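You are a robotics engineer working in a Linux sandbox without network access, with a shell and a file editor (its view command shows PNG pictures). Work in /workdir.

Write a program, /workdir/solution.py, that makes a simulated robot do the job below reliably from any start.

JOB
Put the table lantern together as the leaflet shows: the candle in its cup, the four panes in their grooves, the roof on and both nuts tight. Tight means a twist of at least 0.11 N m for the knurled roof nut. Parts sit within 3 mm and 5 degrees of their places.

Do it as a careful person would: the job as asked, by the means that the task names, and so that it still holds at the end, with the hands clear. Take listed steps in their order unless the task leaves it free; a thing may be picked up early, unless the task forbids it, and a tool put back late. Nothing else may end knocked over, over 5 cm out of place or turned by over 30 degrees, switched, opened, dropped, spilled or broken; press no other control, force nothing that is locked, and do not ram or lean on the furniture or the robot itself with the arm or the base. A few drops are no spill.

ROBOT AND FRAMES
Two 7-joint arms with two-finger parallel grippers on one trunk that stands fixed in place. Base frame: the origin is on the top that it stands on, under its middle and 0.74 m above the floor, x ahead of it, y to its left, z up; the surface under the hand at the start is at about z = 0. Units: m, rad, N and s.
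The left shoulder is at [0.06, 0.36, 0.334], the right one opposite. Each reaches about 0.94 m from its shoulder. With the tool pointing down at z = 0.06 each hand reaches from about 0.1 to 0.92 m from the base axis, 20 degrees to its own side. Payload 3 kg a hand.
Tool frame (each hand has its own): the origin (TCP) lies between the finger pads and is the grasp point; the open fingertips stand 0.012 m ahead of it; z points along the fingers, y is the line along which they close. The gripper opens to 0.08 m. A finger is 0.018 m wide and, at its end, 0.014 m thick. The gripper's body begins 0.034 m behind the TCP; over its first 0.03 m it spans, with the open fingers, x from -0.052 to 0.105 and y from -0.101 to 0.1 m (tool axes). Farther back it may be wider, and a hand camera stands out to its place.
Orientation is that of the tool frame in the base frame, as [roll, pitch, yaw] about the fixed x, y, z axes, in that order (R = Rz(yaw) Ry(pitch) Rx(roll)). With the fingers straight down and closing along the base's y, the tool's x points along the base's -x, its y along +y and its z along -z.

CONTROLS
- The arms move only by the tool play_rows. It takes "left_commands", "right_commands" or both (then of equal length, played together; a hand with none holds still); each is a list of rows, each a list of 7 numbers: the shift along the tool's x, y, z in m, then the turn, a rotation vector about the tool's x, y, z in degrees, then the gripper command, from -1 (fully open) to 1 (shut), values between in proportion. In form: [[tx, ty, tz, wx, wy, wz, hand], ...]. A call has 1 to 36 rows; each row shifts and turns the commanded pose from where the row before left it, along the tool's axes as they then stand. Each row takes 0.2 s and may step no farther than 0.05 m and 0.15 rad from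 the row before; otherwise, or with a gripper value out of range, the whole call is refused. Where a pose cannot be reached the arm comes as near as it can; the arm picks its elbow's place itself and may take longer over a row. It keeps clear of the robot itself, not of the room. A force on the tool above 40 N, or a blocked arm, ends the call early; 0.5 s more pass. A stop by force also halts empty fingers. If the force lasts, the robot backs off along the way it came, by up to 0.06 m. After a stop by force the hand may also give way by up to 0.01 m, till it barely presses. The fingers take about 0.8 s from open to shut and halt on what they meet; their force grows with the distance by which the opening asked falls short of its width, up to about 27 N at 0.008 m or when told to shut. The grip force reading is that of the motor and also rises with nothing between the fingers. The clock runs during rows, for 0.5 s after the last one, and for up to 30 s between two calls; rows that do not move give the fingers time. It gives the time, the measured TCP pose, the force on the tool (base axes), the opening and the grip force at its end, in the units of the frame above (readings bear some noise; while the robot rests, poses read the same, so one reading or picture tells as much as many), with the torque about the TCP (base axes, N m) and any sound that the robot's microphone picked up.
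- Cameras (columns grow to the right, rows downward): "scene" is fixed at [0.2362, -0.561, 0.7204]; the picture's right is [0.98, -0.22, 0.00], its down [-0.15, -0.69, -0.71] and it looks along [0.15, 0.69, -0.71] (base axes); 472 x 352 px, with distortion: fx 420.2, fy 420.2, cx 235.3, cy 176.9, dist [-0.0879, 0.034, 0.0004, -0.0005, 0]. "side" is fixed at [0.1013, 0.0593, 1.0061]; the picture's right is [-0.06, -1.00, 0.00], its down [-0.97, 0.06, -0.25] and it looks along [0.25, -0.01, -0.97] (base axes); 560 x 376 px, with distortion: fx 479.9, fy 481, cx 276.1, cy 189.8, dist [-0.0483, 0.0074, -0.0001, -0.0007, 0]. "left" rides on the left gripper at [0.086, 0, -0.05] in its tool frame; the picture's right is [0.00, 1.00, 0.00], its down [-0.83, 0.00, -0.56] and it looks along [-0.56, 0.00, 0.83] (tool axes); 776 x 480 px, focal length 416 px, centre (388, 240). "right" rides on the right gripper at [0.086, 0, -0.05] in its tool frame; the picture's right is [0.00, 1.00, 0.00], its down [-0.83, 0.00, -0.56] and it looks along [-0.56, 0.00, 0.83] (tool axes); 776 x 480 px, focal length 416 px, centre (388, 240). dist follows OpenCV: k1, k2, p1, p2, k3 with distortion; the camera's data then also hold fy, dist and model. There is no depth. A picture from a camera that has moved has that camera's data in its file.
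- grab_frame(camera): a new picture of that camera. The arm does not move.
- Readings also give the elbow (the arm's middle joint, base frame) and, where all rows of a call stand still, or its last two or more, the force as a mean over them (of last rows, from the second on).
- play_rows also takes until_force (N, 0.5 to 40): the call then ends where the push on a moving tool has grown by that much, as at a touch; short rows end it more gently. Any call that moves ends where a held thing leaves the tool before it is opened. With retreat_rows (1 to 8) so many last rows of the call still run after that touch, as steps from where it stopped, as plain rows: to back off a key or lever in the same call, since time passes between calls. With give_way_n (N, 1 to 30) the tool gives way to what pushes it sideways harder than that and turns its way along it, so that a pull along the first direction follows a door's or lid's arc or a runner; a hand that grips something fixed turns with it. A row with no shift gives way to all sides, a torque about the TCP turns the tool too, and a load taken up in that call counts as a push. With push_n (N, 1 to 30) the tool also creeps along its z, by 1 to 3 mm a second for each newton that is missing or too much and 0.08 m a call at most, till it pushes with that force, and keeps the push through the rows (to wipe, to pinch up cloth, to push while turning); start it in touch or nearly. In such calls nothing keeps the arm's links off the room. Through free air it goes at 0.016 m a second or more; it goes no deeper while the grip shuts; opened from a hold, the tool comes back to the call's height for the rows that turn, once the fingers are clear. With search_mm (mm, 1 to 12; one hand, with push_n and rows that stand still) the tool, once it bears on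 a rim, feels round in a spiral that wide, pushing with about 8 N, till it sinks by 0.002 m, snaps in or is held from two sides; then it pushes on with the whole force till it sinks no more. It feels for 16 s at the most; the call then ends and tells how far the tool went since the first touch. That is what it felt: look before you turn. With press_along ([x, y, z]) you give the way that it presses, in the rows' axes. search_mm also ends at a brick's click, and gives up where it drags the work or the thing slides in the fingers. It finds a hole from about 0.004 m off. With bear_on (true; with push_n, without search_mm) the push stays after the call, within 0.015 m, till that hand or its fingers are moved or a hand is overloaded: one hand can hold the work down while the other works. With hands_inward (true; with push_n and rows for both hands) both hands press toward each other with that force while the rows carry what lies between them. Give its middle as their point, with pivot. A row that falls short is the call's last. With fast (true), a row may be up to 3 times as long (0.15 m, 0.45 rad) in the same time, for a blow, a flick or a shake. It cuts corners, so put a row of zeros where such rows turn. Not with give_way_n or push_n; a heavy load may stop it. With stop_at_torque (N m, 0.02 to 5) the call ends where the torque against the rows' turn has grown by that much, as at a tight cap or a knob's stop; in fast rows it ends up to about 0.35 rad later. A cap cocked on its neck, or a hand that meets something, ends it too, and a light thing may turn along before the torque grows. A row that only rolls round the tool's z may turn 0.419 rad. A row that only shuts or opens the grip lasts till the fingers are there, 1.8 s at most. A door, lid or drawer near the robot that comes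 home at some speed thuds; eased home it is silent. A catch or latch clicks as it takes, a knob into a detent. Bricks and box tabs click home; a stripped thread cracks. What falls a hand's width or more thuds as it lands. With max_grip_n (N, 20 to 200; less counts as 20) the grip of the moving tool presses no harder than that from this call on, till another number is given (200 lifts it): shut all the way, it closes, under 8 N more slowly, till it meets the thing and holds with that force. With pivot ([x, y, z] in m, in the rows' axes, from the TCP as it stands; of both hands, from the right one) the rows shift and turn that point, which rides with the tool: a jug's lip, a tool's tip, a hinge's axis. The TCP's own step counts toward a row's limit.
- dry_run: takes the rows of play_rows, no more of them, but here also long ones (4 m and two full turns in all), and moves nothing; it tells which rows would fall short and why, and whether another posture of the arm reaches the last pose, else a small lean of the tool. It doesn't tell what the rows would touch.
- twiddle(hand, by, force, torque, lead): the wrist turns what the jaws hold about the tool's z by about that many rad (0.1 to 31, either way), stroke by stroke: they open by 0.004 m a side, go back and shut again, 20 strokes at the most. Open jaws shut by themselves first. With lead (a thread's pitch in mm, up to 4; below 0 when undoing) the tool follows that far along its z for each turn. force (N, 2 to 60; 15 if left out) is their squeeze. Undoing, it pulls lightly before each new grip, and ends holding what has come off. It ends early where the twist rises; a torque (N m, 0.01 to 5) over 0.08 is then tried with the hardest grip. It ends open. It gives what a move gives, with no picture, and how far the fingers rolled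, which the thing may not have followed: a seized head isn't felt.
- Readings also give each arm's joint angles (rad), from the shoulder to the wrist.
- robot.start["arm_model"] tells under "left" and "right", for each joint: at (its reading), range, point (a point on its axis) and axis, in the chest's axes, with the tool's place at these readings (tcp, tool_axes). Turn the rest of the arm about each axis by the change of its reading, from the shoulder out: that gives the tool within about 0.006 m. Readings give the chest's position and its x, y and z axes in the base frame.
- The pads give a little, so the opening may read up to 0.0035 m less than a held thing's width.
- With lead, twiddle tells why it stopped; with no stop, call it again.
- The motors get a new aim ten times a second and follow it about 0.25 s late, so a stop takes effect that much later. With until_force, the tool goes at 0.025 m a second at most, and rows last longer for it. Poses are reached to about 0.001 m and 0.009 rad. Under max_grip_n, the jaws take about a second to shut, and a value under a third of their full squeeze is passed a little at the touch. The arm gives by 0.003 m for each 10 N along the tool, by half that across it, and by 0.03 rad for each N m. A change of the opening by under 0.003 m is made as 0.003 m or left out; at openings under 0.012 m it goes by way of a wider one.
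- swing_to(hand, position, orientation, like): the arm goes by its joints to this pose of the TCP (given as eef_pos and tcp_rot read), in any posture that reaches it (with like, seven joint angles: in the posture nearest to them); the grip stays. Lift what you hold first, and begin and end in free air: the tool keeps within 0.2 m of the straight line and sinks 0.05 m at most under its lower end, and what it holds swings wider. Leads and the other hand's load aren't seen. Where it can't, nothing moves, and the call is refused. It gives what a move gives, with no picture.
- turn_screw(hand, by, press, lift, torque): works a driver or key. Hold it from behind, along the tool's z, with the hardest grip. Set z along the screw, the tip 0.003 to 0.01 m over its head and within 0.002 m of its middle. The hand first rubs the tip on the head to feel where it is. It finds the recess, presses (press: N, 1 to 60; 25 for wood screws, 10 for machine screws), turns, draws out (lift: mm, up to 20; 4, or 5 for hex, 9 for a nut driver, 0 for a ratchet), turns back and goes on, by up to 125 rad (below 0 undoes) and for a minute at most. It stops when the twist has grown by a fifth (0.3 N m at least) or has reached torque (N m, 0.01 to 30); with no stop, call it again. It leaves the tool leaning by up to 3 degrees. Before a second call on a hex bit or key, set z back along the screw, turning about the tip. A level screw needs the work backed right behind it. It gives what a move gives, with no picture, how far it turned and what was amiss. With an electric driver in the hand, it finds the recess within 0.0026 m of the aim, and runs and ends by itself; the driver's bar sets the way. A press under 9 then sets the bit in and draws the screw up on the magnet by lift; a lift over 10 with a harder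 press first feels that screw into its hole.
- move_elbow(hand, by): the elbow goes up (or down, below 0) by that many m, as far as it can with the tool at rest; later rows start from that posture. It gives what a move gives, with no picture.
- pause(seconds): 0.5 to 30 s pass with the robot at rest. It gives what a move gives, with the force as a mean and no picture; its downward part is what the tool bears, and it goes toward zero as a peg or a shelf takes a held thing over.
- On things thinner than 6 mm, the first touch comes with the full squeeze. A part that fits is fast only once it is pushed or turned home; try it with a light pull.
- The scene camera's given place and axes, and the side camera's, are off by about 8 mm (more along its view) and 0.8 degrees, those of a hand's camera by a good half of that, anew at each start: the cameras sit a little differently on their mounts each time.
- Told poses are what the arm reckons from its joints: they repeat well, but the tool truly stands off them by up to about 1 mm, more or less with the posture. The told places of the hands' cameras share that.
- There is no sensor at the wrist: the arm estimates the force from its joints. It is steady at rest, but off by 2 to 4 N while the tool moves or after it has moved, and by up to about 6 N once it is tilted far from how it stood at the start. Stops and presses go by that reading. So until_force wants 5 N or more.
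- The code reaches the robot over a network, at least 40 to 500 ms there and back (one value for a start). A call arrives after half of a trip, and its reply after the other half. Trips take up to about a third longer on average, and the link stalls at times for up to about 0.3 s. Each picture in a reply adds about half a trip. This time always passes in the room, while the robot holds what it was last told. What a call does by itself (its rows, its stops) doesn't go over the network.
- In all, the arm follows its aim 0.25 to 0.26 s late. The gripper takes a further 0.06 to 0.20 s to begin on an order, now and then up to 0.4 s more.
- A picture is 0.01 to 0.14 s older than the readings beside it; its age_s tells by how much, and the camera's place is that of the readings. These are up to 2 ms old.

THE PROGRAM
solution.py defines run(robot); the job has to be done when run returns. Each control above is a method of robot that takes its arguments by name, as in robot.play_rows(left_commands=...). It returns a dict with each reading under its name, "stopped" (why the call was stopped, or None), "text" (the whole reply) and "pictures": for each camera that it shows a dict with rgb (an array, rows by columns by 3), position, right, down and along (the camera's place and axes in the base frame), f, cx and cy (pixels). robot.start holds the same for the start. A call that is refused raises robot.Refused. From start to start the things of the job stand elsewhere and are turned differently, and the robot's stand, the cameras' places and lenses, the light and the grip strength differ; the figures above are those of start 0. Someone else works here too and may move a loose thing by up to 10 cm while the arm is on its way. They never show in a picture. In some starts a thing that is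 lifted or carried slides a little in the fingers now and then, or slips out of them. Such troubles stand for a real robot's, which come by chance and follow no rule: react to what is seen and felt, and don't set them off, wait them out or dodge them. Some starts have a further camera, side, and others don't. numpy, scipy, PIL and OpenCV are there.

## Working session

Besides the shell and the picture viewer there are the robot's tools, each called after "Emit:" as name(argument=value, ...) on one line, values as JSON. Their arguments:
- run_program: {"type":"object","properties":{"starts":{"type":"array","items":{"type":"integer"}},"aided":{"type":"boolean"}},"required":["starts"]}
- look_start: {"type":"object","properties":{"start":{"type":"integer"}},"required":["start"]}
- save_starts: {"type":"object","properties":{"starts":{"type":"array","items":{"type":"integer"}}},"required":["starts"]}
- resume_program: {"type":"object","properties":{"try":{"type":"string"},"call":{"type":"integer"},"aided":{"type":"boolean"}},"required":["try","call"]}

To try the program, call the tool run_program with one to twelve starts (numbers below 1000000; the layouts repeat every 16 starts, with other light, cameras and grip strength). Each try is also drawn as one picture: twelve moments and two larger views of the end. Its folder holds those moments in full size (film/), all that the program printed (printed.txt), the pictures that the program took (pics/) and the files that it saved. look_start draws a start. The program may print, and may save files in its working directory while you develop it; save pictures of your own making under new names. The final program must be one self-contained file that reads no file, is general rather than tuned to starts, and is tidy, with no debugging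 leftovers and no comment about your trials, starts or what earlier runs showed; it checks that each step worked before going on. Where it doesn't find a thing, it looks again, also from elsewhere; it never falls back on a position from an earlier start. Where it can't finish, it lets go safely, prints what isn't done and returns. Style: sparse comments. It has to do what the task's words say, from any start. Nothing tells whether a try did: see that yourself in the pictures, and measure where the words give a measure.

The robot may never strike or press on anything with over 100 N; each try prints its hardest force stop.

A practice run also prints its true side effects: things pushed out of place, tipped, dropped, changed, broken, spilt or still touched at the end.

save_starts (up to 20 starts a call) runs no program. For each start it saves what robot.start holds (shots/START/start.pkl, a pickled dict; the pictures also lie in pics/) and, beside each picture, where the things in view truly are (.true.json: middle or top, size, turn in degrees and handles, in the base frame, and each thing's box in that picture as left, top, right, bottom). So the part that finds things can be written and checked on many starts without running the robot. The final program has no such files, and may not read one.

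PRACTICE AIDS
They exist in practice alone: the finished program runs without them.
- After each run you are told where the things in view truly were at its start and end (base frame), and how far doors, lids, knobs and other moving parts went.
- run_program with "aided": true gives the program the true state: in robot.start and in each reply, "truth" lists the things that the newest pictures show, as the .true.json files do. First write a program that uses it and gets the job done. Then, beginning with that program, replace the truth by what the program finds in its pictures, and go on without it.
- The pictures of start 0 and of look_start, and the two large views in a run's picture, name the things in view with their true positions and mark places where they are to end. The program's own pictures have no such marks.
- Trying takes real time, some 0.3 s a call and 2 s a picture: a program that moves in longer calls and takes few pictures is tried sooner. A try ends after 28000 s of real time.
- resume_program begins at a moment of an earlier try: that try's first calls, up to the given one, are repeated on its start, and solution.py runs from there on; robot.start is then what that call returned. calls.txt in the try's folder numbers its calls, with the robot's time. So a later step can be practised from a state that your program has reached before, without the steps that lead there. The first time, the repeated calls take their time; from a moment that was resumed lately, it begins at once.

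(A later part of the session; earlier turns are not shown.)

Emit:
run_program(starts=[80,136,153,87,88,89,90,91,92,93,94,95], aided=true)

```text
start 80: the program crashed; ended at 84 s after 40 calls; force stops 0; side effects: none; picture: runs/046_start80/film.png
truly, at the start (base frame, m): candle cup middle [0.334, 0.145, 0.013], turned -138.0 degrees; lantern candle middle [0.454, 0.104, 0.039], turned 139.0 degrees; amber pane middle [0.341, -0.192, 0.065], turned -88.0 degrees; amber pane middle [0.38, -0.19, 0.065], turned -88.0 degrees; amber pane middle [0.42, -0.188, 0.065], turned -88.0 degrees; amber pane middle [0.464, -0.186, 0.065], turned -88.0 degrees; lantern roof middle [0.329, 0.342, 0.029], turned -148.0 degrees; knurled roof nut middle [0.212, 0.108, 0.007], turned -120.0 degrees; knurled roof nut middle [0.351, 0.067, 0.007], turned 14.0 degrees; pane rack middle [0.402, -0.189, 0.013], turned -88.0 degrees; leaflet middle [0.631, 0.049, 0.133], turned -84.0 degrees; lantern frame middle [0.345, -0.032, 0.076], turned -85.0 degrees; ashtray middle [0.687, 0.501, 0.018], turned -85.0 degrees
truly, at the end (base frame, m): candle cup middle [0.334, 0.145, 0.013], turned -138.0 degrees; lantern candle middle [0.454, 0.104, 0.039], turned 139.0 degrees; amber pane middle [0.341, -0.192, 0.065], turned -88.0 degrees; amber pane middle [0.38, -0.19, 0.065], turned -88.0 degrees; amber pane middle [0.42, -0.188, 0.065], turned -88.0 degrees; amber pane middle [0.464, -0.186, 0.065], turned -88.0 degrees; lantern roof middle [0.329, 0.342, 0.029], turned -148.0 degrees; knurled roof nut middle [0.212, 0.108, 0.007], turned -120.0 degrees; knurled roof nut middle [0.351, 0.067, 0.007], turned 14.0 degrees
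Traceback (most recent call last):
  File "solution.py", line 1567, in run
    _run(robot)
    ~~~~^^^^^^^
  File "solution.py", line 1490, in run
    job.assemble()
    ~~~~~~~~~~~~^^
  File "solution.py", line 1459, in assemble
    self.step(name)
    ~~~~~~~~~^^^^^^
  File "solution.py", line 1448, in step
    self.pick(name)
    ~~~~~~~~~^^^^^^
  File "solution.py", line 1187, in pick
    thing, self.seat, hand, ranked = self.plan(self.loose(name))
                                     ~~~~~~~~~^^^^^^^^^^^^^^^^^^
  File "solution.py", line 1127, in plan
    taking = self.effort(hand, tools, kind.opening, [*things, thing.on] if pane else [thing])
  File "solution.py", line 1091, in effort
    things, own = (P[norm(P[:, None, :2] - places).min(1) < 0.3] for P in (cloud(bodies), cloud(ROBOT)))
                                                                           ~~~~~^^^^^^^^
  File "solution.py", line 816, in cloud
    return np.vstack([np.zeros((0, 3))] + [apply(T, shape.points) for shape, T in bodies])
                                                    ^^^^^^^^^^^^
  File "solution.py", line 148, in points
    walls.append(centre + np.maximum(half - (0.01, 0.01, 0), 0) * (ring + (0, 0, 1)))
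                                     ~~~~~^~~~~~~~~~~~~~~~~
TypeError: unsupported operand type(s) for -: 'tuple' and 'tuple'

start 136: the program crashed; ended at 82 s after 40 calls; force stops 0; side effects: none; picture: runs/046_start136/film.png
truly, at the start (base frame, m): candle cup middle [0.393, 0.065, 0.013], turned 112.0 degrees; lantern candle middle [0.383, 0.187, 0.039], turned 58.0 degrees; amber pane middle [0.205, -0.307, 0.065], turned -106.0 degrees; amber pane middle [0.243, -0.318, 0.065], turned -106.0 degrees; amber pane middle [0.282, -0.329, 0.065], turned -106.0 degrees; amber pane middle [0.324, -0.341, 0.065], turned -106.0 degrees; lantern roof middle [0.259, 0.128, 0.029], turned -83.0 degrees; knurled roof nut middle [0.099, 0.107, 0.007], turned -94.0 degrees; knurled roof nut middle [0.238, 0.319, 0.007], turned -159.0 degrees; leaflet middle [0.656, -0.01, 0.133], turned -98.0 degrees; pane rack middle [0.264, -0.324, 0.013], turned -106.0 degrees; ashtray middle [0.68, 0.435, 0.018], turned -85.0 degrees; lantern frame middle [0.336, -0.098, 0.076], turned -85.0 degrees; reserved sign middle [0.769, -0.561, 0.025], turned -85.0 degrees
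truly, at the end (base frame, m): candle cup middle [0.393, 0.065, 0.013], turned 112.0 degrees; lantern candle middle [0.383, 0.187, 0.039], turned 58.0 degrees; amber pane middle [0.205, -0.307, 0.065], turned -106.0 degrees; amber pane middle [0.243, -0.318, 0.065], turned -106.0 degrees; amber pane middle [0.282, -0.329, 0.065], turned -106.0 degrees; amber pane middle [0.324, -0.341, 0.065], turned -106.0 degrees; lantern roof middle [0.259, 0.128, 0.029], turned -83.0 degrees; knurled roof nut middle [0.099, 0.107, 0.007], turned -94.0 degrees; knurled roof nut middle [0.238, 0.319, 0.007], turned -159.0 degrees
Traceback (most recent call last):
  File "solution.py", line 1567, in run
    _run(robot)
    ~~~~^^^^^^^
  File "solution.py", line 1490, in run
    job.assemble()
    ~~~~~~~~~~~~^^
  File "solution.py", line 1459, in assemble
    self.step(name)
    ~~~~~~~~~^^^^^^
  File "solution.py", line 1448, in step
    self.pick(name)
    ~~~~~~~~~^^^^^^
  File "solution.py", line 1187, in pick
    thing, self.seat, hand, ranked = self.plan(self.loose(name))
                                     ~~~~~~~~~^^^^^^^^^^^^^^^^^^
  File "solution.py", line 1127, in plan
    taking = self.effort(hand, tools, kind.opening, [*things, thing.on] if pane else [thing])
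  File "solution.py", line 1091, in effort
    things, own = (P[norm(P[:, None, :2] - places).min(1) < 0.3] for P in (cloud(bodies), cloud(ROBOT)))
                                                                           ~~~~~^^^^^^^^
  File "solution.py", line 816, in cloud
    return np.vstack([np.zeros((0, 3))] + [apply(T, shape.points) for shape, T in bodies])
                                                    ^^^^^^^^^^^^
  File "solution.py", line 148, in points
    walls.append(centre + np.maximum(half - (0.01, 0.01, 0), 0) * (ring + (0, 0, 1)))
                                     ~~~~~^~~~~~~~~~~~~~~~~
TypeError: unsupported operand type(s) for -: 'tuple' and 'tuple'

start 153: the program crashed; ended at 94 s after 40 calls; force stops 0; side effects: none; picture: runs/046_start153/film.png
truly, at the start (base frame, m): candle cup middle [0.488, 0.061, 0.013], turned 53.0 degrees; lantern candle middle [0.216, -0.005, 0.039], turned 106.0 degrees; amber pane middle [0.217, -0.204, 0.065], turned -119.0 degrees; amber pane middle [0.252, -0.223, 0.065], turned -119.0 degrees; amber pane middle [0.287, -0.242, 0.065], turned -119.0 degrees; amber pane middle [0.325, -0.264, 0.065], turned -119.0 degrees; lantern roof middle [0.388, 0.283, 0.029], turned -1.0 degrees; knurled roof nut middle [0.193, 0.133, 0.007], turned -38.0 degrees; knurled roof nut middle [0.237, 0.336, 0.007], turned -27.0 degrees; leaflet middle [0.663, 0.133, 0.133], turned -78.0 degrees; lantern frame middle [0.341, 0.012, 0.076], turned -83.0 degrees; pane rack middle [0.271, -0.234, 0.013], turned -119.0 degrees
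truly, at the end (base frame, m): candle cup middle [0.488, 0.061, 0.013], turned 53.0 degrees; lantern candle middle [0.216, -0.005, 0.039], turned 106.0 degrees; amber pane middle [0.217, -0.204, 0.065], turned -119.0 degrees; amber pane middle [0.252, -0.223, 0.065], turned -119.0 degrees; amber pane middle [0.287, -0.242, 0.065], turned -119.0 degrees; amber pane middle [0.325, -0.264, 0.065], turned -119.0 degrees; lantern roof middle [0.388, 0.283, 0.029], turned -1.0 degrees; knurled roof nut middle [0.193, 0.133, 0.007], turned -38.0 degrees; knurled roof nut middle [0.237, 0.336, 0.007], turned -27.0 degrees
Traceback (most recent call last):
  File "solution.py", line 1567, in run
    _run(robot)
    ~~~~^^^^^^^
  File "solution.py", line 1490, in run
    job.assemble()
    ~~~~~~~~~~~~^^
  File "solution.py", line 1459, in assemble
    self.step(name)
    ~~~~~~~~~^^^^^^
  File "solution.py", line 1448, in step
    self.pick(name)
    ~~~~~~~~~^^^^^^
  File "solution.py", line 1187, in pick
    thing, self.seat, hand, ranked = self.plan(self.loose(name))
                                     ~~~~~~~~~^^^^^^^^^^^^^^^^^^
  File "solution.py", line 1127, in plan
    taking = self.effort(hand, tools, kind.opening, [*things, thing.on] if pane else [thing])
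  File "solution.py", line 1091, in effort
    things, own = (P[norm(P[:, None, :2] - places).min(1) < 0.3] for P in (cloud(bodies), cloud(ROBOT)))
                                                                           ~~~~~^^^^^^^^
  File "solution.py", line 816, in cloud
    return np.vstack([np.zeros((0, 3))] + [apply(T, shape.points) for shape, T in bodies])
                                                    ^^^^^^^^^^^^
  File "solution.py", line 148, in points
    walls.append(centre + np.maximum(half - (0.01, 0.01, 0), 0) * (ring + (0, 0, 1)))
                                     ~~~~~^~~~~~~~~~~~~~~~~
TypeError: unsupported operand type(s) for -: 'tuple' and 'tuple'

start 87: the program crashed; ended at 88 s after 40 calls; force stops 0; side effects: none; picture: runs/046_start87/film.png
truly, at the start (base frame, m): candle cup middle [0.109, -0.003, 0.013], turned -60.0 degrees; lantern candle middle [0.096, 0.2, 0.039], turned 174.0 degrees; amber pane middle [0.309, -0.211, 0.065], turned -83.0 degrees; amber pane middle [0.349, -0.206, 0.065], turned -83.0 degrees; amber pane middle [0.388, -0.2, 0.065], turned -83.0 degrees; amber pane middle [0.432, -0.195, 0.065], turned -83.0 degrees; lantern roof middle [0.322, 0.176, 0.029], turned -72.0 degrees; knurled roof nut middle [0.396, -0.03, 0.007], turned -31.0 degrees; knurled roof nut middle [0.164, 0.169, 0.007], turned -152.0 degrees; leaflet middle [0.617, -0.051, 0.133], turned -81.0 degrees; pane rack middle [0.37, -0.203, 0.013], turned -83.0 degrees; ashtray middle [0.628, 0.471, 0.018], turned -84.0 degrees; lantern frame middle [0.289, -0.065, 0.076], turned -84.0 degrees
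truly, at the end (base frame, m): candle cup middle [0.109, -0.003, 0.013], turned -60.0 degrees; lantern candle middle [0.096, 0.2, 0.039], turned 174.0 degrees; amber pane middle [0.309, -0.211, 0.065], turned -83.0 degrees; amber pane middle [0.349, -0.206, 0.065], turned -83.0 degrees; amber pane middle [0.388, -0.2, 0.065], turned -83.0 degrees; amber pane middle [0.432, -0.195, 0.065], turned -83.0 degrees; lantern roof middle [0.322, 0.176, 0.029], turned -72.0 degrees; knurled roof nut middle [0.396, -0.03, 0.007], turned -31.0 degrees; knurled roof nut middle [0.164, 0.169, 0.007], turned -152.0 degrees
Traceback (most recent call last):
  File "solution.py", line 1567, in run
    _run(robot)
    ~~~~^^^^^^^
  File "solution.py", line 1490, in run
    job.assemble()
    ~~~~~~~~~~~~^^
  File "solution.py", line 1459, in assemble
    self.step(name)
    ~~~~~~~~~^^^^^^
  File "solution.py", line 1448, in step
    self.pick(name)
    ~~~~~~~~~^^^^^^
  File "solution.py", line 1187, in pick
    thing, self.seat, hand, ranked = self.plan(self.loose(name))
                                     ~~~~~~~~~^^^^^^^^^^^^^^^^^^
  File "solution.py", line 1127, in plan
    taking = self.effort(hand, tools, kind.opening, [*things, thing.on] if pane else [thing])
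  File "solution.py", line 1091, in effort
    things, own = (P[norm(P[:, None, :2] - places).min(1) < 0.3] for P in (cloud(bodies), cloud(ROBOT)))
                                                                           ~~~~~^^^^^^^^
  File "solution.py", line 816, in cloud
    return np.vstack([np.zeros((0, 3))] + [apply(T, shape.points) for shape, T in bodies])
                                                    ^^^^^^^^^^^^
  File "solution.py", line 148, in points
    walls.append(centre + np.maximum(half - (0.01, 0.01, 0), 0) * (ring + (0, 0, 1)))
                                     ~~~~~^~~~~~~~~~~~~~~~~
TypeError: unsupported operand type(s) for -: 'tuple' and 'tuple'

start 88: the program crashed; ended at 77 s after 40 calls; force stops 0; side effects: none; picture: runs/046_start88/film.png
truly, at the start (base frame, m): candle cup middle [0.393, 0.065, 0.013], turned 112.0 degrees; lantern candle middle [0.383, 0.187, 0.039], turned 58.0 degrees; amber pane middle [0.205, -0.307, 0.065], turned -106.0 degrees; amber pane middle [0.243, -0.318, 0.065], turned -106.0 degrees; amber pane middle [0.282, -0.329, 0.065], turned -106.0 degrees; amber pane middle [0.324, -0.341, 0.065], turned -106.0 degrees; lantern roof middle [0.259, 0.128, 0.029], turned -83.0 degrees; knurled roof nut middle [0.099, 0.107, 0.007], turned -94.0 degrees; knurled roof nut middle [0.238, 0.319, 0.007], turned -159.0 degrees; leaflet middle [0.656, -0.01, 0.133], turned -98.0 degrees; lantern frame middle [0.336, -0.098, 0.076], turned -85.0 degrees; pane rack middle [0.264, -0.324, 0.013], turned -106.0 degrees
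truly, at the end (base frame, m): candle cup middle [0.393, 0.065, 0.013], turned 112.0 degrees; lantern candle middle [0.383, 0.187, 0.039], turned 58.0 degrees; amber pane middle [0.205, -0.307, 0.065], turned -106.0 degrees; amber pane middle [0.243, -0.318, 0.065], turned -106.0 degrees; amber pane middle [0.282, -0.329, 0.065], turned -106.0 degrees; amber pane middle [0.324, -0.341, 0.065], turned -106.0 degrees; lantern roof middle [0.259, 0.128, 0.029], turned -83.0 degrees; knurled roof nut middle [0.099, 0.107, 0.007], turned -94.0 degrees; knurled roof nut middle [0.238, 0.319, 0.007], turned -159.0 degrees
Traceback (most recent call last):
  File "solution.py", line 1567, in run
    _run(robot)
    ~~~~^^^^^^^
  File "solution.py", line 1490, in run
    job.assemble()
    ~~~~~~~~~~~~^^
  File "solution.py", line 1459, in assemble
    self.step(name)
    ~~~~~~~~~^^^^^^
  File "solution.py", line 1448, in step
    self.pick(name)
    ~~~~~~~~~^^^^^^
  File "solution.py", line 1187, in pick
    thing, self.seat, hand, ranked = self.plan(self.loose(name))
                                     ~~~~~~~~~^^^^^^^^^^^^^^^^^^
  File "solution.py", line 1127, in plan
    taking = self.effort(hand, tools, kind.opening, [*things, thing.on] if pane else [thing])
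  File "solution.py", line 1091, in effort
    things, own = (P[norm(P[:, None, :2] - places).min(1) < 0.3] for P in (cloud(bodies), cloud(ROBOT)))
                                                                           ~~~~~^^^^^^^^
  File "solution.py", line 816, in cloud
    return np.vstack([np.zeros((0, 3))] + [apply(T, shape.points) for shape, T in bodies])
                                                    ^^^^^^^^^^^^
  File "solution.py", line 148, in points
    walls.append(centre + np.maximum(half - (0.01, 0.01, 0), 0) * (ring + (0, 0, 1)))
                                     ~~~~~^~~~~~~~~~~~~~~~~
TypeError: unsupported operand type(s) for -: 'tuple' and 'tuple'

start 89: the program crashed; ended at 98 s after 40 calls; force stops 0; side effects: none; picture: runs/046_start89/film.png
truly, at the start (base frame, m): candle cup middle [0.488, 0.061, 0.013], turned 53.0 degrees; lantern candle middle [0.216, -0.005, 0.039], turned 106.0 degrees; amber pane middle [0.217, -0.204, 0.065], turned -119.0 degrees; amber pane middle [0.252, -0.223, 0.065], turned -119.0 degrees; amber pane middle [0.287, -0.242, 0.065], turned -119.0 degrees; amber pane middle [0.325, -0.264, 0.065], turned -119.0 degrees; lantern roof middle [0.388, 0.283, 0.029], turned -1.0 degrees; knurled roof nut middle [0.193, 0.133, 0.007], turned -38.0 degrees; knurled roof nut middle [0.237, 0.336, 0.007], turned -27.0 degrees; leaflet middle [0.663, 0.133, 0.133], turned -78.0 degrees; lantern frame middle [0.341, 0.012, 0.076], turned -83.0 degrees; ashtray middle [0.669, 0.554, 0.018], turned -83.0 degrees; pane rack middle [0.271, -0.234, 0.013], turned -119.0 degrees
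truly, at the end (base frame, m): candle cup middle [0.488, 0.061, 0.013], turned 53.0 degrees; lantern candle middle [0.216, -0.005, 0.039], turned 106.0 degrees; amber pane middle [0.217, -0.204, 0.065], turned -119.0 degrees; amber pane middle [0.252, -0.223, 0.065], turned -119.0 degrees; amber pane middle [0.287, -0.242, 0.065], turned -119.0 degrees; amber pane middle [0.325, -0.264, 0.065], turned -119.0 degrees; lantern roof middle [0.388, 0.283, 0.029], turned -1.0 degrees; knurled roof nut middle [0.193, 0.133, 0.007], turned -38.0 degrees; knurled roof nut middle [0.237, 0.336, 0.007], turned -27.0 degrees
Traceback (most recent call last):
  File "solution.py", line 1567, in run
    _run(robot)
    ~~~~^^^^^^^
  File "solution.py", line 1490, in run
    job.assemble()
    ~~~~~~~~~~~~^^
  File "solution.py", line 1459, in assemble
    self.step(name)
    ~~~~~~~~~^^^^^^
  File "solution.py", line 1448, in step
    self.pick(name)
    ~~~~~~~~~^^^^^^
  File "solution.py", line 1187, in pick
    thing, self.seat, hand, ranked = self.plan(self.loose(name))
                                     ~~~~~~~~~^^^^^^^^^^^^^^^^^^
  File "solution.py", line 1127, in plan
    taking = self.effort(hand, tools, kind.opening, [*things, thing.on] if pane else [thing])
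  File "solution.py", line 1091, in effort
    things, own = (P[norm(P[:, None, :2] - places).min(1) < 0.3] for P in (cloud(bodies), cloud(ROBOT)))
                                                                           ~~~~~^^^^^^^^
  File "solution.py", line 816, in cloud
    return np.vstack([np.zeros((0, 3))] + [apply(T, shape.points) for shape, T in bodies])
                                                    ^^^^^^^^^^^^
  File "solution.py", line 148, in points
    walls.append(centre + np.maximum(half - (0.01, 0.01, 0), 0) * (ring + (0, 0, 1)))
                                     ~~~~~^~~~~~~~~~~~~~~~~
TypeError: unsupported operand type(s) for -: 'tuple' and 'tuple'

start 90: the program crashed; ended at 81 s after 40 calls; force stops 0; side effects: none; picture: runs/046_start90/film.png
truly, at the start (base frame, m): candle cup middle [0.109, 0.015, 0.013], turned -33.0 degrees; lantern candle middle [0.144, -0.227, 0.039], turned 35.0 degrees; amber pane middle [0.235, -0.297, 0.065], turned -109.0 degrees; amber pane middle [0.273, -0.31, 0.065], turned -109.0 degrees; amber pane middle [0.31, -0.323, 0.065], turned -109.0 degrees; amber pane middle [0.351, -0.337, 0.065], turned -109.0 degrees; lantern roof middle [0.273, 0.13, 0.029], turned -88.0 degrees; knurled roof nut middle [0.366, -0.035, 0.007], turned -56.0 degrees; knurled roof nut middle [0.17, -0.062, 0.007], turned -162.0 degrees; leaflet middle [0.562, -0.054, 0.133], turned -103.0 degrees; pane rack middle [0.293, -0.317, 0.013], turned -109.0 degrees
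truly, at the end (base frame, m): candle cup middle [0.109, 0.015, 0.013], turned -33.0 degrees; lantern candle middle [0.144, -0.227, 0.039], turned 35.0 degrees; amber pane middle [0.235, -0.297, 0.065], turned -109.0 degrees; amber pane middle [0.273, -0.31, 0.065], turned -109.0 degrees; amber pane middle [0.31, -0.323, 0.065], turned -109.0 degrees; amber pane middle [0.351, -0.337, 0.065], turned -109.0 degrees; lantern roof middle [0.273, 0.13, 0.029], turned -88.0 degrees; knurled roof nut middle [0.366, -0.035, 0.007], turned -56.0 degrees; knurled roof nut middle [0.17, -0.062, 0.007], turned -162.0 degrees
Traceback (most recent call last):
  File "solution.py", line 1567, in run
    _run(robot)
    ~~~~^^^^^^^
  File "solution.py", line 1490, in run
    job.assemble()
    ~~~~~~~~~~~~^^
  File "solution.py", line 1459, in assemble
    self.step(name)
    ~~~~~~~~~^^^^^^
  File "solution.py", line 1448, in step
    self.pick(name)
    ~~~~~~~~~^^^^^^
  File "solution.py", line 1187, in pick
    thing, self.seat, hand, ranked = self.plan(self.loose(name))
                                     ~~~~~~~~~^^^^^^^^^^^^^^^^^^
  File "solution.py", line 1127, in plan
    taking = self.effort(hand, tools, kind.opening, [*things, thing.on] if pane else [thing])
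  File "solution.py", line 1091, in effort
    things, own = (P[norm(P[:, None, :2] - places).min(1) < 0.3] for P in (cloud(bodies), cloud(ROBOT)))
                                                                           ~~~~~^^^^^^^^
  File "solution.py", line 816, in cloud
    return np.vstack([np.zeros((0, 3))] + [apply(T, shape.points) for shape, T in bodies])
                                                    ^^^^^^^^^^^^
  File "solution.py", line 148, in points
    walls.append(centre + np.maximum(half - (0.01, 0.01, 0), 0) * (ring + (0, 0, 1)))
                                     ~~~~~^~~~~~~~~~~~~~~~~
TypeError: unsupported operand type(s) for -: 'tuple' and 'tuple'

start 91: the program crashed; ended at 78 s after 40 calls; force stops 0; side effects: none; picture: runs/046_start91/film.png
truly, at the start (base frame, m): candle cup middle [0.454, -0.128, 0.013], turned -65.0 degrees; lantern candle middle [0.382, 0.01, 0.039], turned -87.0 degrees; amber pane middle [0.359, -0.377, 0.065], turned -34.0 degrees; amber pane middle [0.381, -0.343, 0.065], turned -34.0 degrees; amber pane middle [0.404, -0.31, 0.065], turned -34.0 degrees; amber pane middle [0.428, -0.274, 0.065], turned -34.0 degrees; lantern roof middle [0.211, 0.228, 0.029], turned -168.0 degrees; knurled roof nut middle [-0.006, 0.078, 0.007], turned -55.0 degrees; knurled roof nut middle [0.162, 0.055, 0.007], turned -36.0 degrees; leaflet middle [0.589, 0.055, 0.133], turned -55.0 degrees; pane rack middle [0.393, -0.325, 0.013], turned -34.0 degrees; lantern frame middle [0.298, -0.105, 0.076], turned -50.0 degrees
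truly, at the end (base frame, m): candle cup middle [0.454, -0.128, 0.013], turned -65.0 degrees; lantern candle middle [0.382, 0.01, 0.039], turned -87.0 degrees; amber pane middle [0.359, -0.377, 0.065], turned -34.0 degrees; amber pane middle [0.381, -0.343, 0.065], turned -34.0 degrees; amber pane middle [0.404, -0.31, 0.065], turned -34.0 degrees; amber pane middle [0.428, -0.274, 0.065], turned -34.0 degrees; lantern roof middle [0.211, 0.228, 0.029], turned -168.0 degrees; knurled roof nut middle [-0.006, 0.078, 0.007], turned -55.0 degrees; knurled roof nut middle [0.162, 0.055, 0.007], turned -36.0 degrees
Traceback (most recent call last):
  File "solution.py", line 1567, in run
    _run(robot)
    ~~~~^^^^^^^
  File "solution.py", line 1490, in run
    job.assemble()
    ~~~~~~~~~~~~^^
  File "solution.py", line 1459, in assemble
    self.step(name)
    ~~~~~~~~~^^^^^^
  File "solution.py", line 1448, in step
    self.pick(name)
    ~~~~~~~~~^^^^^^
  File "solution.py", line 1187, in pick
    thing, self.seat, hand, ranked = self.plan(self.loose(name))
                                     ~~~~~~~~~^^^^^^^^^^^^^^^^^^
  File "solution.py", line 1127, in plan
    taking = self.effort(hand, tools, kind.opening, [*things, thing.on] if pane else [thing])
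  File "solution.py", line 1091, in effort
    things, own = (P[norm(P[:, None, :2] - places).min(1) < 0.3] for P in (cloud(bodies), cloud(ROBOT)))
                                                                           ~~~~~^^^^^^^^
  File "solution.py", line 816, in cloud
    return np.vstack([np.zeros((0, 3))] + [apply(T, shape.points) for shape, T in bodies])
                                                    ^^^^^^^^^^^^
  File "solution.py", line 148, in points
    walls.append(centre + np.maximum(half - (0.01, 0.01, 0), 0) * (ring + (0, 0, 1)))
                                     ~~~~~^~~~~~~~~~~~~~~~~
TypeError: unsupported operand type(s) for -: 'tuple' and 'tuple'

start 92: the program crashed; ended at 79 s after 40 calls; force stops 0; side effects: none; picture: runs/046_start92/film.png
truly, at the start (base frame, m): candle cup middle [0.429, -0.13, 0.013], turned 59.0 degrees; lantern candle middle [0.214, 0.087, 0.039], turned -134.0 degrees; amber pane middle [0.208, -0.271, 0.065], turned -89.0 degrees; amber pane middle [0.248, -0.27, 0.065], turned -89.0 degrees; amber pane middle [0.288, -0.269, 0.065], turned -89.0 degrees; amber pane middle [0.331, -0.268, 0.065], turned -89.0 degrees; lantern roof middle [0.353, 0.176, 0.029], turned 90.0 degrees; knurled roof nut middle [0.243, 0.255, 0.007], turned -53.0 degrees; knurled roof nut middle [0.057, 0.123, 0.007], turned 112.0 degrees; leaflet middle [0.617, 0.01, 0.133], turned -80.0 degrees; lantern frame middle [0.278, -0.07, 0.076], turned -85.0 degrees; pane rack middle [0.27, -0.27, 0.013], turned -89.0 degrees; reserved sign middle [0.713, -0.532, 0.025], turned -85.0 degrees
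truly, at the end (base frame, m): candle cup middle [0.429, -0.13, 0.013], turned 59.0 degrees; lantern candle middle [0.214, 0.087, 0.039], turned -134.0 degrees; amber pane middle [0.208, -0.271, 0.065], turned -89.0 degrees; amber pane middle [0.248, -0.27, 0.065], turned -89.0 degrees; amber pane middle [0.288, -0.269, 0.065], turned -89.0 degrees; amber pane middle [0.331, -0.268, 0.065], turned -89.0 degrees; lantern roof middle [0.353, 0.176, 0.029], turned 90.0 degrees; knurled roof nut middle [0.243, 0.255, 0.007], turned -53.0 degrees; knurled roof nut middle [0.057, 0.123, 0.007], turned 112.0 degrees
Traceback (most recent call last):
  File "solution.py", line 1567, in run
    _run(robot)
    ~~~~^^^^^^^
  File "solution.py", line 1490, in run
    job.assemble()
    ~~~~~~~~~~~~^^
  File "solution.py", line 1459, in assemble
    self.step(name)
    ~~~~~~~~~^^^^^^
  File "solution.py", line 1448, in step
    self.pick(name)
    ~~~~~~~~~^^^^^^
  File "solution.py", line 1187, in pick
    thing, self.seat, hand, ranked = self.plan(self.loose(name))
                                     ~~~~~~~~~^^^^^^^^^^^^^^^^^^
  File "solution.py", line 1127, in plan
    taking = self.effort(hand, tools, kind.opening, [*things, thing.on] if pane else [thing])
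  File "solution.py", line 1091, in effort
    things, own = (P[norm(P[:, None, :2] - places).min(1) < 0.3] for P in (cloud(bodies), cloud(ROBOT)))
                                                                           ~~~~~^^^^^^^^
  File "solution.py", line 816, in cloud
    return np.vstack([np.zeros((0, 3))] + [apply(T, shape.points) for shape, T in bodies])
                                                    ^^^^^^^^^^^^
  File "solution.py", line 148, in points
    walls.append(centre + np.maximum(half - (0.01, 0.01, 0), 0) * (ring + (0, 0, 1)))
                                     ~~~~~^~~~~~~~~~~~~~~~~
TypeError: unsupported operand type(s) for -: 'tuple' and 'tuple'

start 93: the program crashed; ended at 88 s after 40 calls; force stops 0; side effects: none; picture: runs/046_start93/film.png
truly, at the start (base frame, m): candle cup middle [0.453, -0.126, 0.013], turned 147.0 degrees; lantern candle middle [0.216, 0.086, 0.039], turned -126.0 degrees; amber pane middle [0.164, -0.24, 0.065], turned -99.0 degrees; amber pane middle [0.204, -0.246, 0.065], turned -99.0 degrees; amber pane middle [0.244, -0.253, 0.065], turned -99.0 degrees; amber pane middle [0.287, -0.259, 0.065], turned -99.0 degrees; lantern roof middle [0.393, 0.204, 0.029], turned 111.0 degrees; knurled roof nut middle [0.247, 0.248, 0.007], turned 155.0 degrees; knurled roof nut middle [0.432, -0.03, 0.007], turned -164.0 degrees; leaflet middle [0.668, -0.119, 0.133], turned -81.0 degrees; lantern frame middle [0.332, -0.057, 0.076], turned -91.0 degrees; pane rack middle [0.226, -0.25, 0.013], turned -99.0 degrees
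truly, at the end (base frame, m): candle cup middle [0.453, -0.126, 0.013], turned 147.0 degrees; lantern candle middle [0.216, 0.086, 0.039], turned -126.0 degrees; amber pane middle [0.164, -0.24, 0.065], turned -99.0 degrees; amber pane middle [0.204, -0.246, 0.065], turned -99.0 degrees; amber pane middle [0.244, -0.253, 0.065], turned -99.0 degrees; amber pane middle [0.287, -0.259, 0.065], turned -99.0 degrees; lantern roof middle [0.393, 0.204, 0.029], turned 111.0 degrees; knurled roof nut middle [0.247, 0.248, 0.007], turned 155.0 degrees; knurled roof nut middle [0.432, -0.03, 0.007], turned -164.0 degrees
Traceback (most recent call last):
  File "solution.py", line 1567, in run
    _run(robot)
    ~~~~^^^^^^^
  File "solution.py", line 1490, in run
    job.assemble()
    ~~~~~~~~~~~~^^
  File "solution.py", line 1459, in assemble
    self.step(name)
    ~~~~~~~~~^^^^^^
  File "solution.py", line 1448, in step
    self.pick(name)
    ~~~~~~~~~^^^^^^
  File "solution.py", line 1187, in pick
    thing, self.seat, hand, ranked = self.plan(self.loose(name))
                                     ~~~~~~~~~^^^^^^^^^^^^^^^^^^
  File "solution.py", line 1127, in plan
    taking = self.effort(hand, tools, kind.opening, [*things, thing.on] if pane else [thing])
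  File "solution.py", line 1091, in effort
    things, own = (P[norm(P[:, None, :2] - places).min(1) < 0.3] for P in (cloud(bodies), cloud(ROBOT)))
                                                                           ~~~~~^^^^^^^^
  File "solution.py", line 816, in cloud
    return np.vstack([np.zeros((0, 3))] + [apply(T, shape.points) for shape, T in bodies])
                                                    ^^^^^^^^^^^^
  File "solution.py", line 148, in points
    walls.append(centre + np.maximum(half - (0.01, 0.01, 0), 0) * (ring + (0, 0, 1)))
                                     ~~~~~^~~~~~~~~~~~~~~~~
TypeError: unsupported operand type(s) for -: 'tuple' and 'tuple'

start 94: the program crashed; ended at 79 s after 40 calls; force stops 0; side effects: none; picture: runs/046_start94/film.png
truly, at the start (base frame, m): candle cup middle [0.468, -0.023, 0.013], turned 36.0 degrees; lantern candle middle [0.453, 0.101, 0.039], turned -173.0 degrees; amber pane middle [0.342, -0.242, 0.065], turned -81.0 degrees; amber pane middle [0.381, -0.236, 0.065], turned -81.0 degrees; amber pane middle [0.421, -0.23, 0.065], turned -81.0 degrees; amber pane middle [0.464, -0.224, 0.065], turned -81.0 degrees; lantern roof middle [0.339, 0.362, 0.029], turned 102.0 degrees; knurled roof nut middle [0.272, 0.131, 0.007], turned 9.0 degrees; knurled roof nut middle [0.262, 0.18, 0.007], turned -77.0 degrees; leaflet middle [0.656, 0.094, 0.133], turned -95.0 degrees; pane rack middle [0.403, -0.233, 0.013], turned -81.0 degrees; reserved sign middle [0.704, -0.509, 0.025], turned -90.0 degrees; ashtray middle [0.695, 0.491, 0.018], turned -90.0 degrees
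truly, at the end (base frame, m): candle cup middle [0.468, -0.023, 0.013], turned 36.0 degrees; lantern candle middle [0.453, 0.101, 0.039], turned -173.0 degrees; amber pane middle [0.342, -0.242, 0.065], turned -81.0 degrees; amber pane middle [0.381, -0.236, 0.065], turned -81.0 degrees; amber pane middle [0.421, -0.23, 0.065], turned -81.0 degrees; amber pane middle [0.464, -0.224, 0.065], turned -81.0 degrees; lantern roof middle [0.339, 0.362, 0.029], turned 102.0 degrees; knurled roof nut middle [0.272, 0.131, 0.007], turned 9.0 degrees; knurled roof nut middle [0.262, 0.18, 0.007], turned -77.0 degrees
Traceback (most recent call last):
  File "solution.py", line 1567, in run
    _run(robot)
    ~~~~^^^^^^^
  File "solution.py", line 1490, in run
    job.assemble()
    ~~~~~~~~~~~~^^
  File "solution.py", line 1459, in assemble
    self.step(name)
    ~~~~~~~~~^^^^^^
  File "solution.py", line 1448, in step
    self.pick(name)
    ~~~~~~~~~^^^^^^
  File "solution.py", line 1187, in pick
    thing, self.seat, hand, ranked = self.plan(self.loose(name))
                                     ~~~~~~~~~^^^^^^^^^^^^^^^^^^
  File "solution.py", line 1127, in plan
    taking = self.effort(hand, tools, kind.opening, [*things, thing.on] if pane else [thing])
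  File "solution.py", line 1091, in effort
    things, own = (P[norm(P[:, None, :2] - places).min(1) < 0.3] for P in (cloud(bodies), cloud(ROBOT)))
                                                                           ~~~~~^^^^^^^^
  File "solution.py", line 816, in cloud
    return np.vstack([np.zeros((0, 3))] + [apply(T, shape.points) for shape, T in bodies])
                                                    ^^^^^^^^^^^^
  File "solution.py", line 148, in points
    walls.append(centre + np.maximum(half - (0.01, 0.01, 0), 0) * (ring + (0, 0, 1)))
                                     ~~~~~^~~~~~~~~~~~~~~~~
TypeError: unsupported operand type(s) for -: 'tuple' and 'tuple'

start 95: the program crashed; ended at 77 s after 40 calls; force stops 0; side effects: none; picture: runs/046_start95/film.png
truly, at the start (base frame, m): candle cup middle [0.352, 0.427, 0.013], turned -123.0 degrees; lantern candle middle [0.33, 0.109, 0.039], turned -82.0 degrees; amber pane middle [0.291, -0.266, 0.065], turned -76.0 degrees; amber pane middle [0.329, -0.257, 0.065], turned -76.0 degrees; amber pane middle [0.368, -0.247, 0.065], turned -76.0 degrees; amber pane middle [0.41, -0.236, 0.065], turned -76.0 degrees; lantern roof middle [0.115, 0.159, 0.029], turned 39.0 degrees; knurled roof nut middle [0.253, 0.331, 0.007], turned 150.0 degrees; knurled roof nut middle [0.33, 0.225, 0.007], turned 29.0 degrees; leaflet middle [0.618, -0.054, 0.133], turned -96.0 degrees; ashtray middle [0.64, 0.517, 0.018], turned -83.0 degrees; pane rack middle [0.35, -0.251, 0.013], turned -76.0 degrees
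truly, at the end (base frame, m): candle cup middle [0.352, 0.427, 0.013], turned -123.0 degrees; lantern candle middle [0.33, 0.109, 0.039], turned -82.0 degrees; amber pane middle [0.291, -0.266, 0.065], turned -76.0 degrees; amber pane middle [0.329, -0.257, 0.065], turned -76.0 degrees; amber pane middle [0.368, -0.247, 0.065], turned -76.0 degrees; amber pane middle [0.41, -0.236, 0.065], turned -76.0 degrees; lantern roof middle [0.115, 0.159, 0.029], turned 39.0 degrees; knurled roof nut middle [0.253, 0.331, 0.007], turned 150.0 degrees; knurled roof nut middle [0.33, 0.225, 0.007], turned 29.0 degrees
Traceback (most recent call last):
  File "solution.py", line 1567, in run
    _run(robot)
    ~~~~^^^^^^^
  File "solution.py", line 1490, in run
    job.assemble()
    ~~~~~~~~~~~~^^
  File "solution.py", line 1459, in assemble
    self.step(name)
    ~~~~~~~~~^^^^^^
  File "solution.py", line 1448, in step
    self.pick(name)
    ~~~~~~~~~^^^^^^
  File "solution.py", line 1187, in pick
    thing, self.seat, hand, ranked = self.plan(self.loose(name))
                                     ~~~~~~~~~^^^^^^^^^^^^^^^^^^
  File "solution.py", line 1127, in plan
    taking = self.effort(hand, tools, kind.opening, [*things, thing.on] if pane else [thing])
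  File "solution.py", line 1091, in effort
    things, own = (P[norm(P[:, None, :2] - places).min(1) < 0.3] for P in (cloud(bodies), cloud(ROBOT)))
                                                                           ~~~~~^^^^^^^^
  File "solution.py", line 816, in cloud
    return np.vstack([np.zeros((0, 3))] + [apply(T, shape.points) for shape, T in bodies])
                                                    ^^^^^^^^^^^^
  File "solution.py", line 148, in points
    walls.append(centre + np.maximum(half - (0.01, 0.01, 0), 0) * (ring + (0, 0, 1)))
                                     ~~~~~^~~~~~~~~~~~~~~~~
TypeError: unsupported operand type(s) for -: 'tuple' and 'tuple'
```

```bash
cd /workdir && cat dev/p1_shapes.py && cat build.sh
```

```text
# ------------------------------------------------------------------ shapes

UNKNOWN, BLACK, BRASS, AMBER, WAX, WOOD = range(1, 7)
# Per material: the mix of balanced red, green and blue that is high on it, the level that
# this mix exceeds there, and the least step at its border.
TELLS = np.array([[0, 0, 0], [0, 0, 0], [-0.5, -0.5, 0], [0.6, 0.4, -1], [1, -0.3, -0.7],
                  [-0.6, -0.4, 1.3], [1, -0.7, -0.3]])
LEVEL = np.array([0, 0, -0.55, 0.15, 0.15, 0.2, 0.08])
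CONTRAST = np.array([0, 0, 0.1, 0.08, 0.06, 0.05, 0.04])


def box(stuff, x, y, z):
    lo, hi = np.sort([x, y, z], axis=1).T
    return stuff, False, (lo + hi) / 2, (hi - lo) / 2


def cylinder(stuff, radius, z, x=0.0, y=0.0):
    return stuff, True, (x, y, (z[0] + z[1]) / 2), (radius, radius, (z[1] - z[0]) / 2)


def span(half):
    return -half, half


class Shape:
    """Boxes and upright cylinders in a thing's own frame; veils only hide what lies behind them."""

    def __init__(self, *solids, veils=()):
        self.stuff, self.round, self.centre, self.half = (np.array(a) for a in zip(*solids, *veils))
        self.solids = solids

    def cast(self, eye, d):
        """Ray parameter at which each ray enters each solid."""
        o = (eye - self.centre) / self.half
        d = d[:, None] / self.half
        d[np.abs(d) < 1e-9] = 1e-9
        mid, reach = -o / d, 1 / np.abs(d)
        a = d[..., 0] ** 2 + d[..., 1] ** 2
        b = (o[:, 0] * d[..., 0] + o[:, 1] * d[..., 1]) / a
        disc = b * b - (o[:, 0] ** 2 + o[:, 1] ** 2 - 1) / a
        mid[:, self.round, :2] = -b[:, self.round, None]
        reach[:, self.round, :2] = (np.sign(disc) * np.sqrt(np.abs(disc)))[:, self.round, None]
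        enter, leave = (mid - reach).max(2), (mid + reach).min(2)
        return np.where((enter < leave) & (enter > 0), enter, np.inf)

    def edges(self, eye, step):
        """Points on all edges and contours: their solid, place within it and direction."""
        parts = []
        for i, (centre, half) in enumerate(zip(self.centre, self.half)):
            if self.round[i]:
                a = np.linspace(0, 2 * np.pi, max(16, int(9 * half[0] / step)), endpoint=False)
                c, s = np.cos(a), np.sin(a)
                parts += [(i, np.column_stack([c, s, z + 0 * a]), np.column_stack([-s, c, 0 * a]))
                          for z in (-1, 1)]
                e = eye[:2] - centre[:2]
                a = np.arctan2(e[1], e[0]) + np.arccos(min(1, half[0] / norm(e))) * np.array([1, -1])
                lines = [(2, (np.cos(t), np.sin(t))) for t in a]
            else:
                lines = itertools.product(range(3), itertools.product((-1, 1), repeat=2))
            for axis, corner in lines:
                n = int(np.ceil(2 * half[axis] / step))
                unit = np.insert(np.tile(np.array(corner, float), (n, 1)), axis,
                                 (np.arange(n) * 2 + 1) / n - 1, axis=1)
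                parts.append((i, unit, np.tile(np.eye(3)[axis], (n, 1))))
        return (np.concatenate([np.full(len(u), i) for i, u, _ in parts]),
                np.vstack([p[1] for p in parts]), np.vstack([p[2] for p in parts]))

    @cached_property
    def points(self):
        """Points on the walls of all solids, and on their tops a finger's width in."""
        walls = []
        for _, is_round, centre, half in self.solids:
            a = np.linspace(0, 2 * np.pi, 8 * int(1 + 120 * max(half[:2])), endpoint=False)
            ring = np.column_stack([np.cos(a), np.sin(a), 0 * a])
            ring /= 1 if is_round else np.abs(ring).max(1)[:, None]
            walls += [centre + half * (ring + (0, 0, z)) for z in np.linspace(-1, 1, 2 + int(90 * half[2]))]
            walls.append(centre + np.maximum(half - (0.01, 0.01, 0), 0) * (ring + (0, 0, 1)))
        return np.vstack(walls)


def finger_shape(opening):
    y = opening / 2
    return Shape(*(solid for s in (-1, 1) for solid in (
        box(BLACK, span(0.0105), (s * (y + 0.0004), s * (y + 0.017)), (-0.012, 0.0135)),
        box(UNKNOWN, span(0.0135), (s * (y + 0.004), s * (y + 0.03)), (-0.04, -0.003)))))


FLOOR, POST_TOP, STUD_TOP, STUD, GROOVE = 0.018, 0.1387, 0.152, 0.0542, 0.052
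CUP_HEIGHT, CUP_FLOOR, CANDLE_HEIGHT, NUT_HEIGHT = 0.026, 0.0043, 0.078, 0.014
PANE_WIDTH, PANE_HEIGHT, SLOT_FLOOR = 0.097, 0.1195, 0.005
SLOTS = (-0.06, -0.02, 0.02, 0.06)
ROOF_PLATE, ROOF_HEIGHT = 0.003, 0.057


def frame_solids():
    yield box(BLACK, span(0.064), span(0.064), (0, FLOOR))
    core, near, inner, outer = (49.9, 59.1), (45.3, 49.9), (45.3, 49.2), (54.6, 59.1)
    for sx, sy in itertools.product((-MM, MM), repeat=2):
        for x, y in ((core, core), (near, outer), (outer, near), (inner, inner)):
            yield box(BLACK, np.multiply(x, sx), np.multiply(y, sy), (FLOOR, POST_TOP))
    for s in (-STUD, STUD):
        yield cylinder(BRASS, 0.00295, (POST_TOP, STUD_TOP - 0.0008), s, s)


FRAME = Shape(*frame_solids())
STUD_END = Shape(cylinder(BRASS, 0.003, (POST_TOP, STUD_TOP - 0.0012)), cylinder(BRASS, 0.0025, (POST_TOP, STUD_TOP)),
                 cylinder(UNKNOWN, 0.004, (POST_TOP, POST_TOP + ROOF_PLATE)))
CUP = Shape(*(cylinder(BRASS, radius, (0.0022, CUP_HEIGHT + 0.0008)) for radius in (0.0221, 0.0195)))
CANDLE = Shape(cylinder(WAX, 0.0179, (0.003, CANDLE_HEIGHT - 0.0014)), cylinder(WAX, 0.0172, (0.07, CANDLE_HEIGHT)))
PANE = Shape(box(AMBER, span(PANE_WIDTH / 2), span(0.0015), (0, PANE_HEIGHT)))
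ROOF = Shape(box(BLACK, span(0.0661), span(0.0661), (0, ROOF_PLATE)),
             cylinder(UNKNOWN, 0.038, (0, 0.018)), cylinder(UNKNOWN, 0.028, (0, 0.028)),
             cylinder(UNKNOWN, 0.017, (0, ROOF_HEIGHT)))
EAVES = Shape(box(UNKNOWN, span(0.066), span(0.066), (-0.13, 0)))
NUT = Shape(cylinder(BRASS, 0.0098, (0.0006, NUT_HEIGHT)))
RACK = Shape(box(WOOD, span(0.062), span(0.078), (0.022, 0.025)),
             veils=[box(UNKNOWN, span(0.05), (y - 0.005, y + 0.005), (0, 0.125)) for y in SLOTS])
LEAFLET = Shape(*(box(UNKNOWN, span(0.21), (0.64 * z - 0.097, 0.097), (z, z + 0.0265))
                  for z in np.arange(10) * 0.0265))
MAST = Shape(cylinder(UNKNOWN, 0.053, (0, 0.05)), box(UNKNOWN, (-0.12, 0.05), span(0.024), (0, 0.105)),
             box(UNKNOWN, (-0.12, -0.02), span(0.024), (0, 0.6)))
ARM_FEET = Shape(*(solid for y in (-0.36, 0.36) for solid in (
    box(UNKNOWN, (-0.1, 0.08), (y - 0.1, y + 0.1), (0, 0.08)), cylinder(UNKNOWN, 0.085, (0, 0.148), 0.06, y),
    cylinder(UNKNOWN, 0.056, (0, 0.5), 0.06, y))))
ROBOT = [(MAST, np.eye(4)), (ARM_FEET, np.eye(4))]

#!/bin/bash
cd /workdir; cat dev/p[0-9]*.py "$@" > solution.py; python3 -m py_compile solution.py
```

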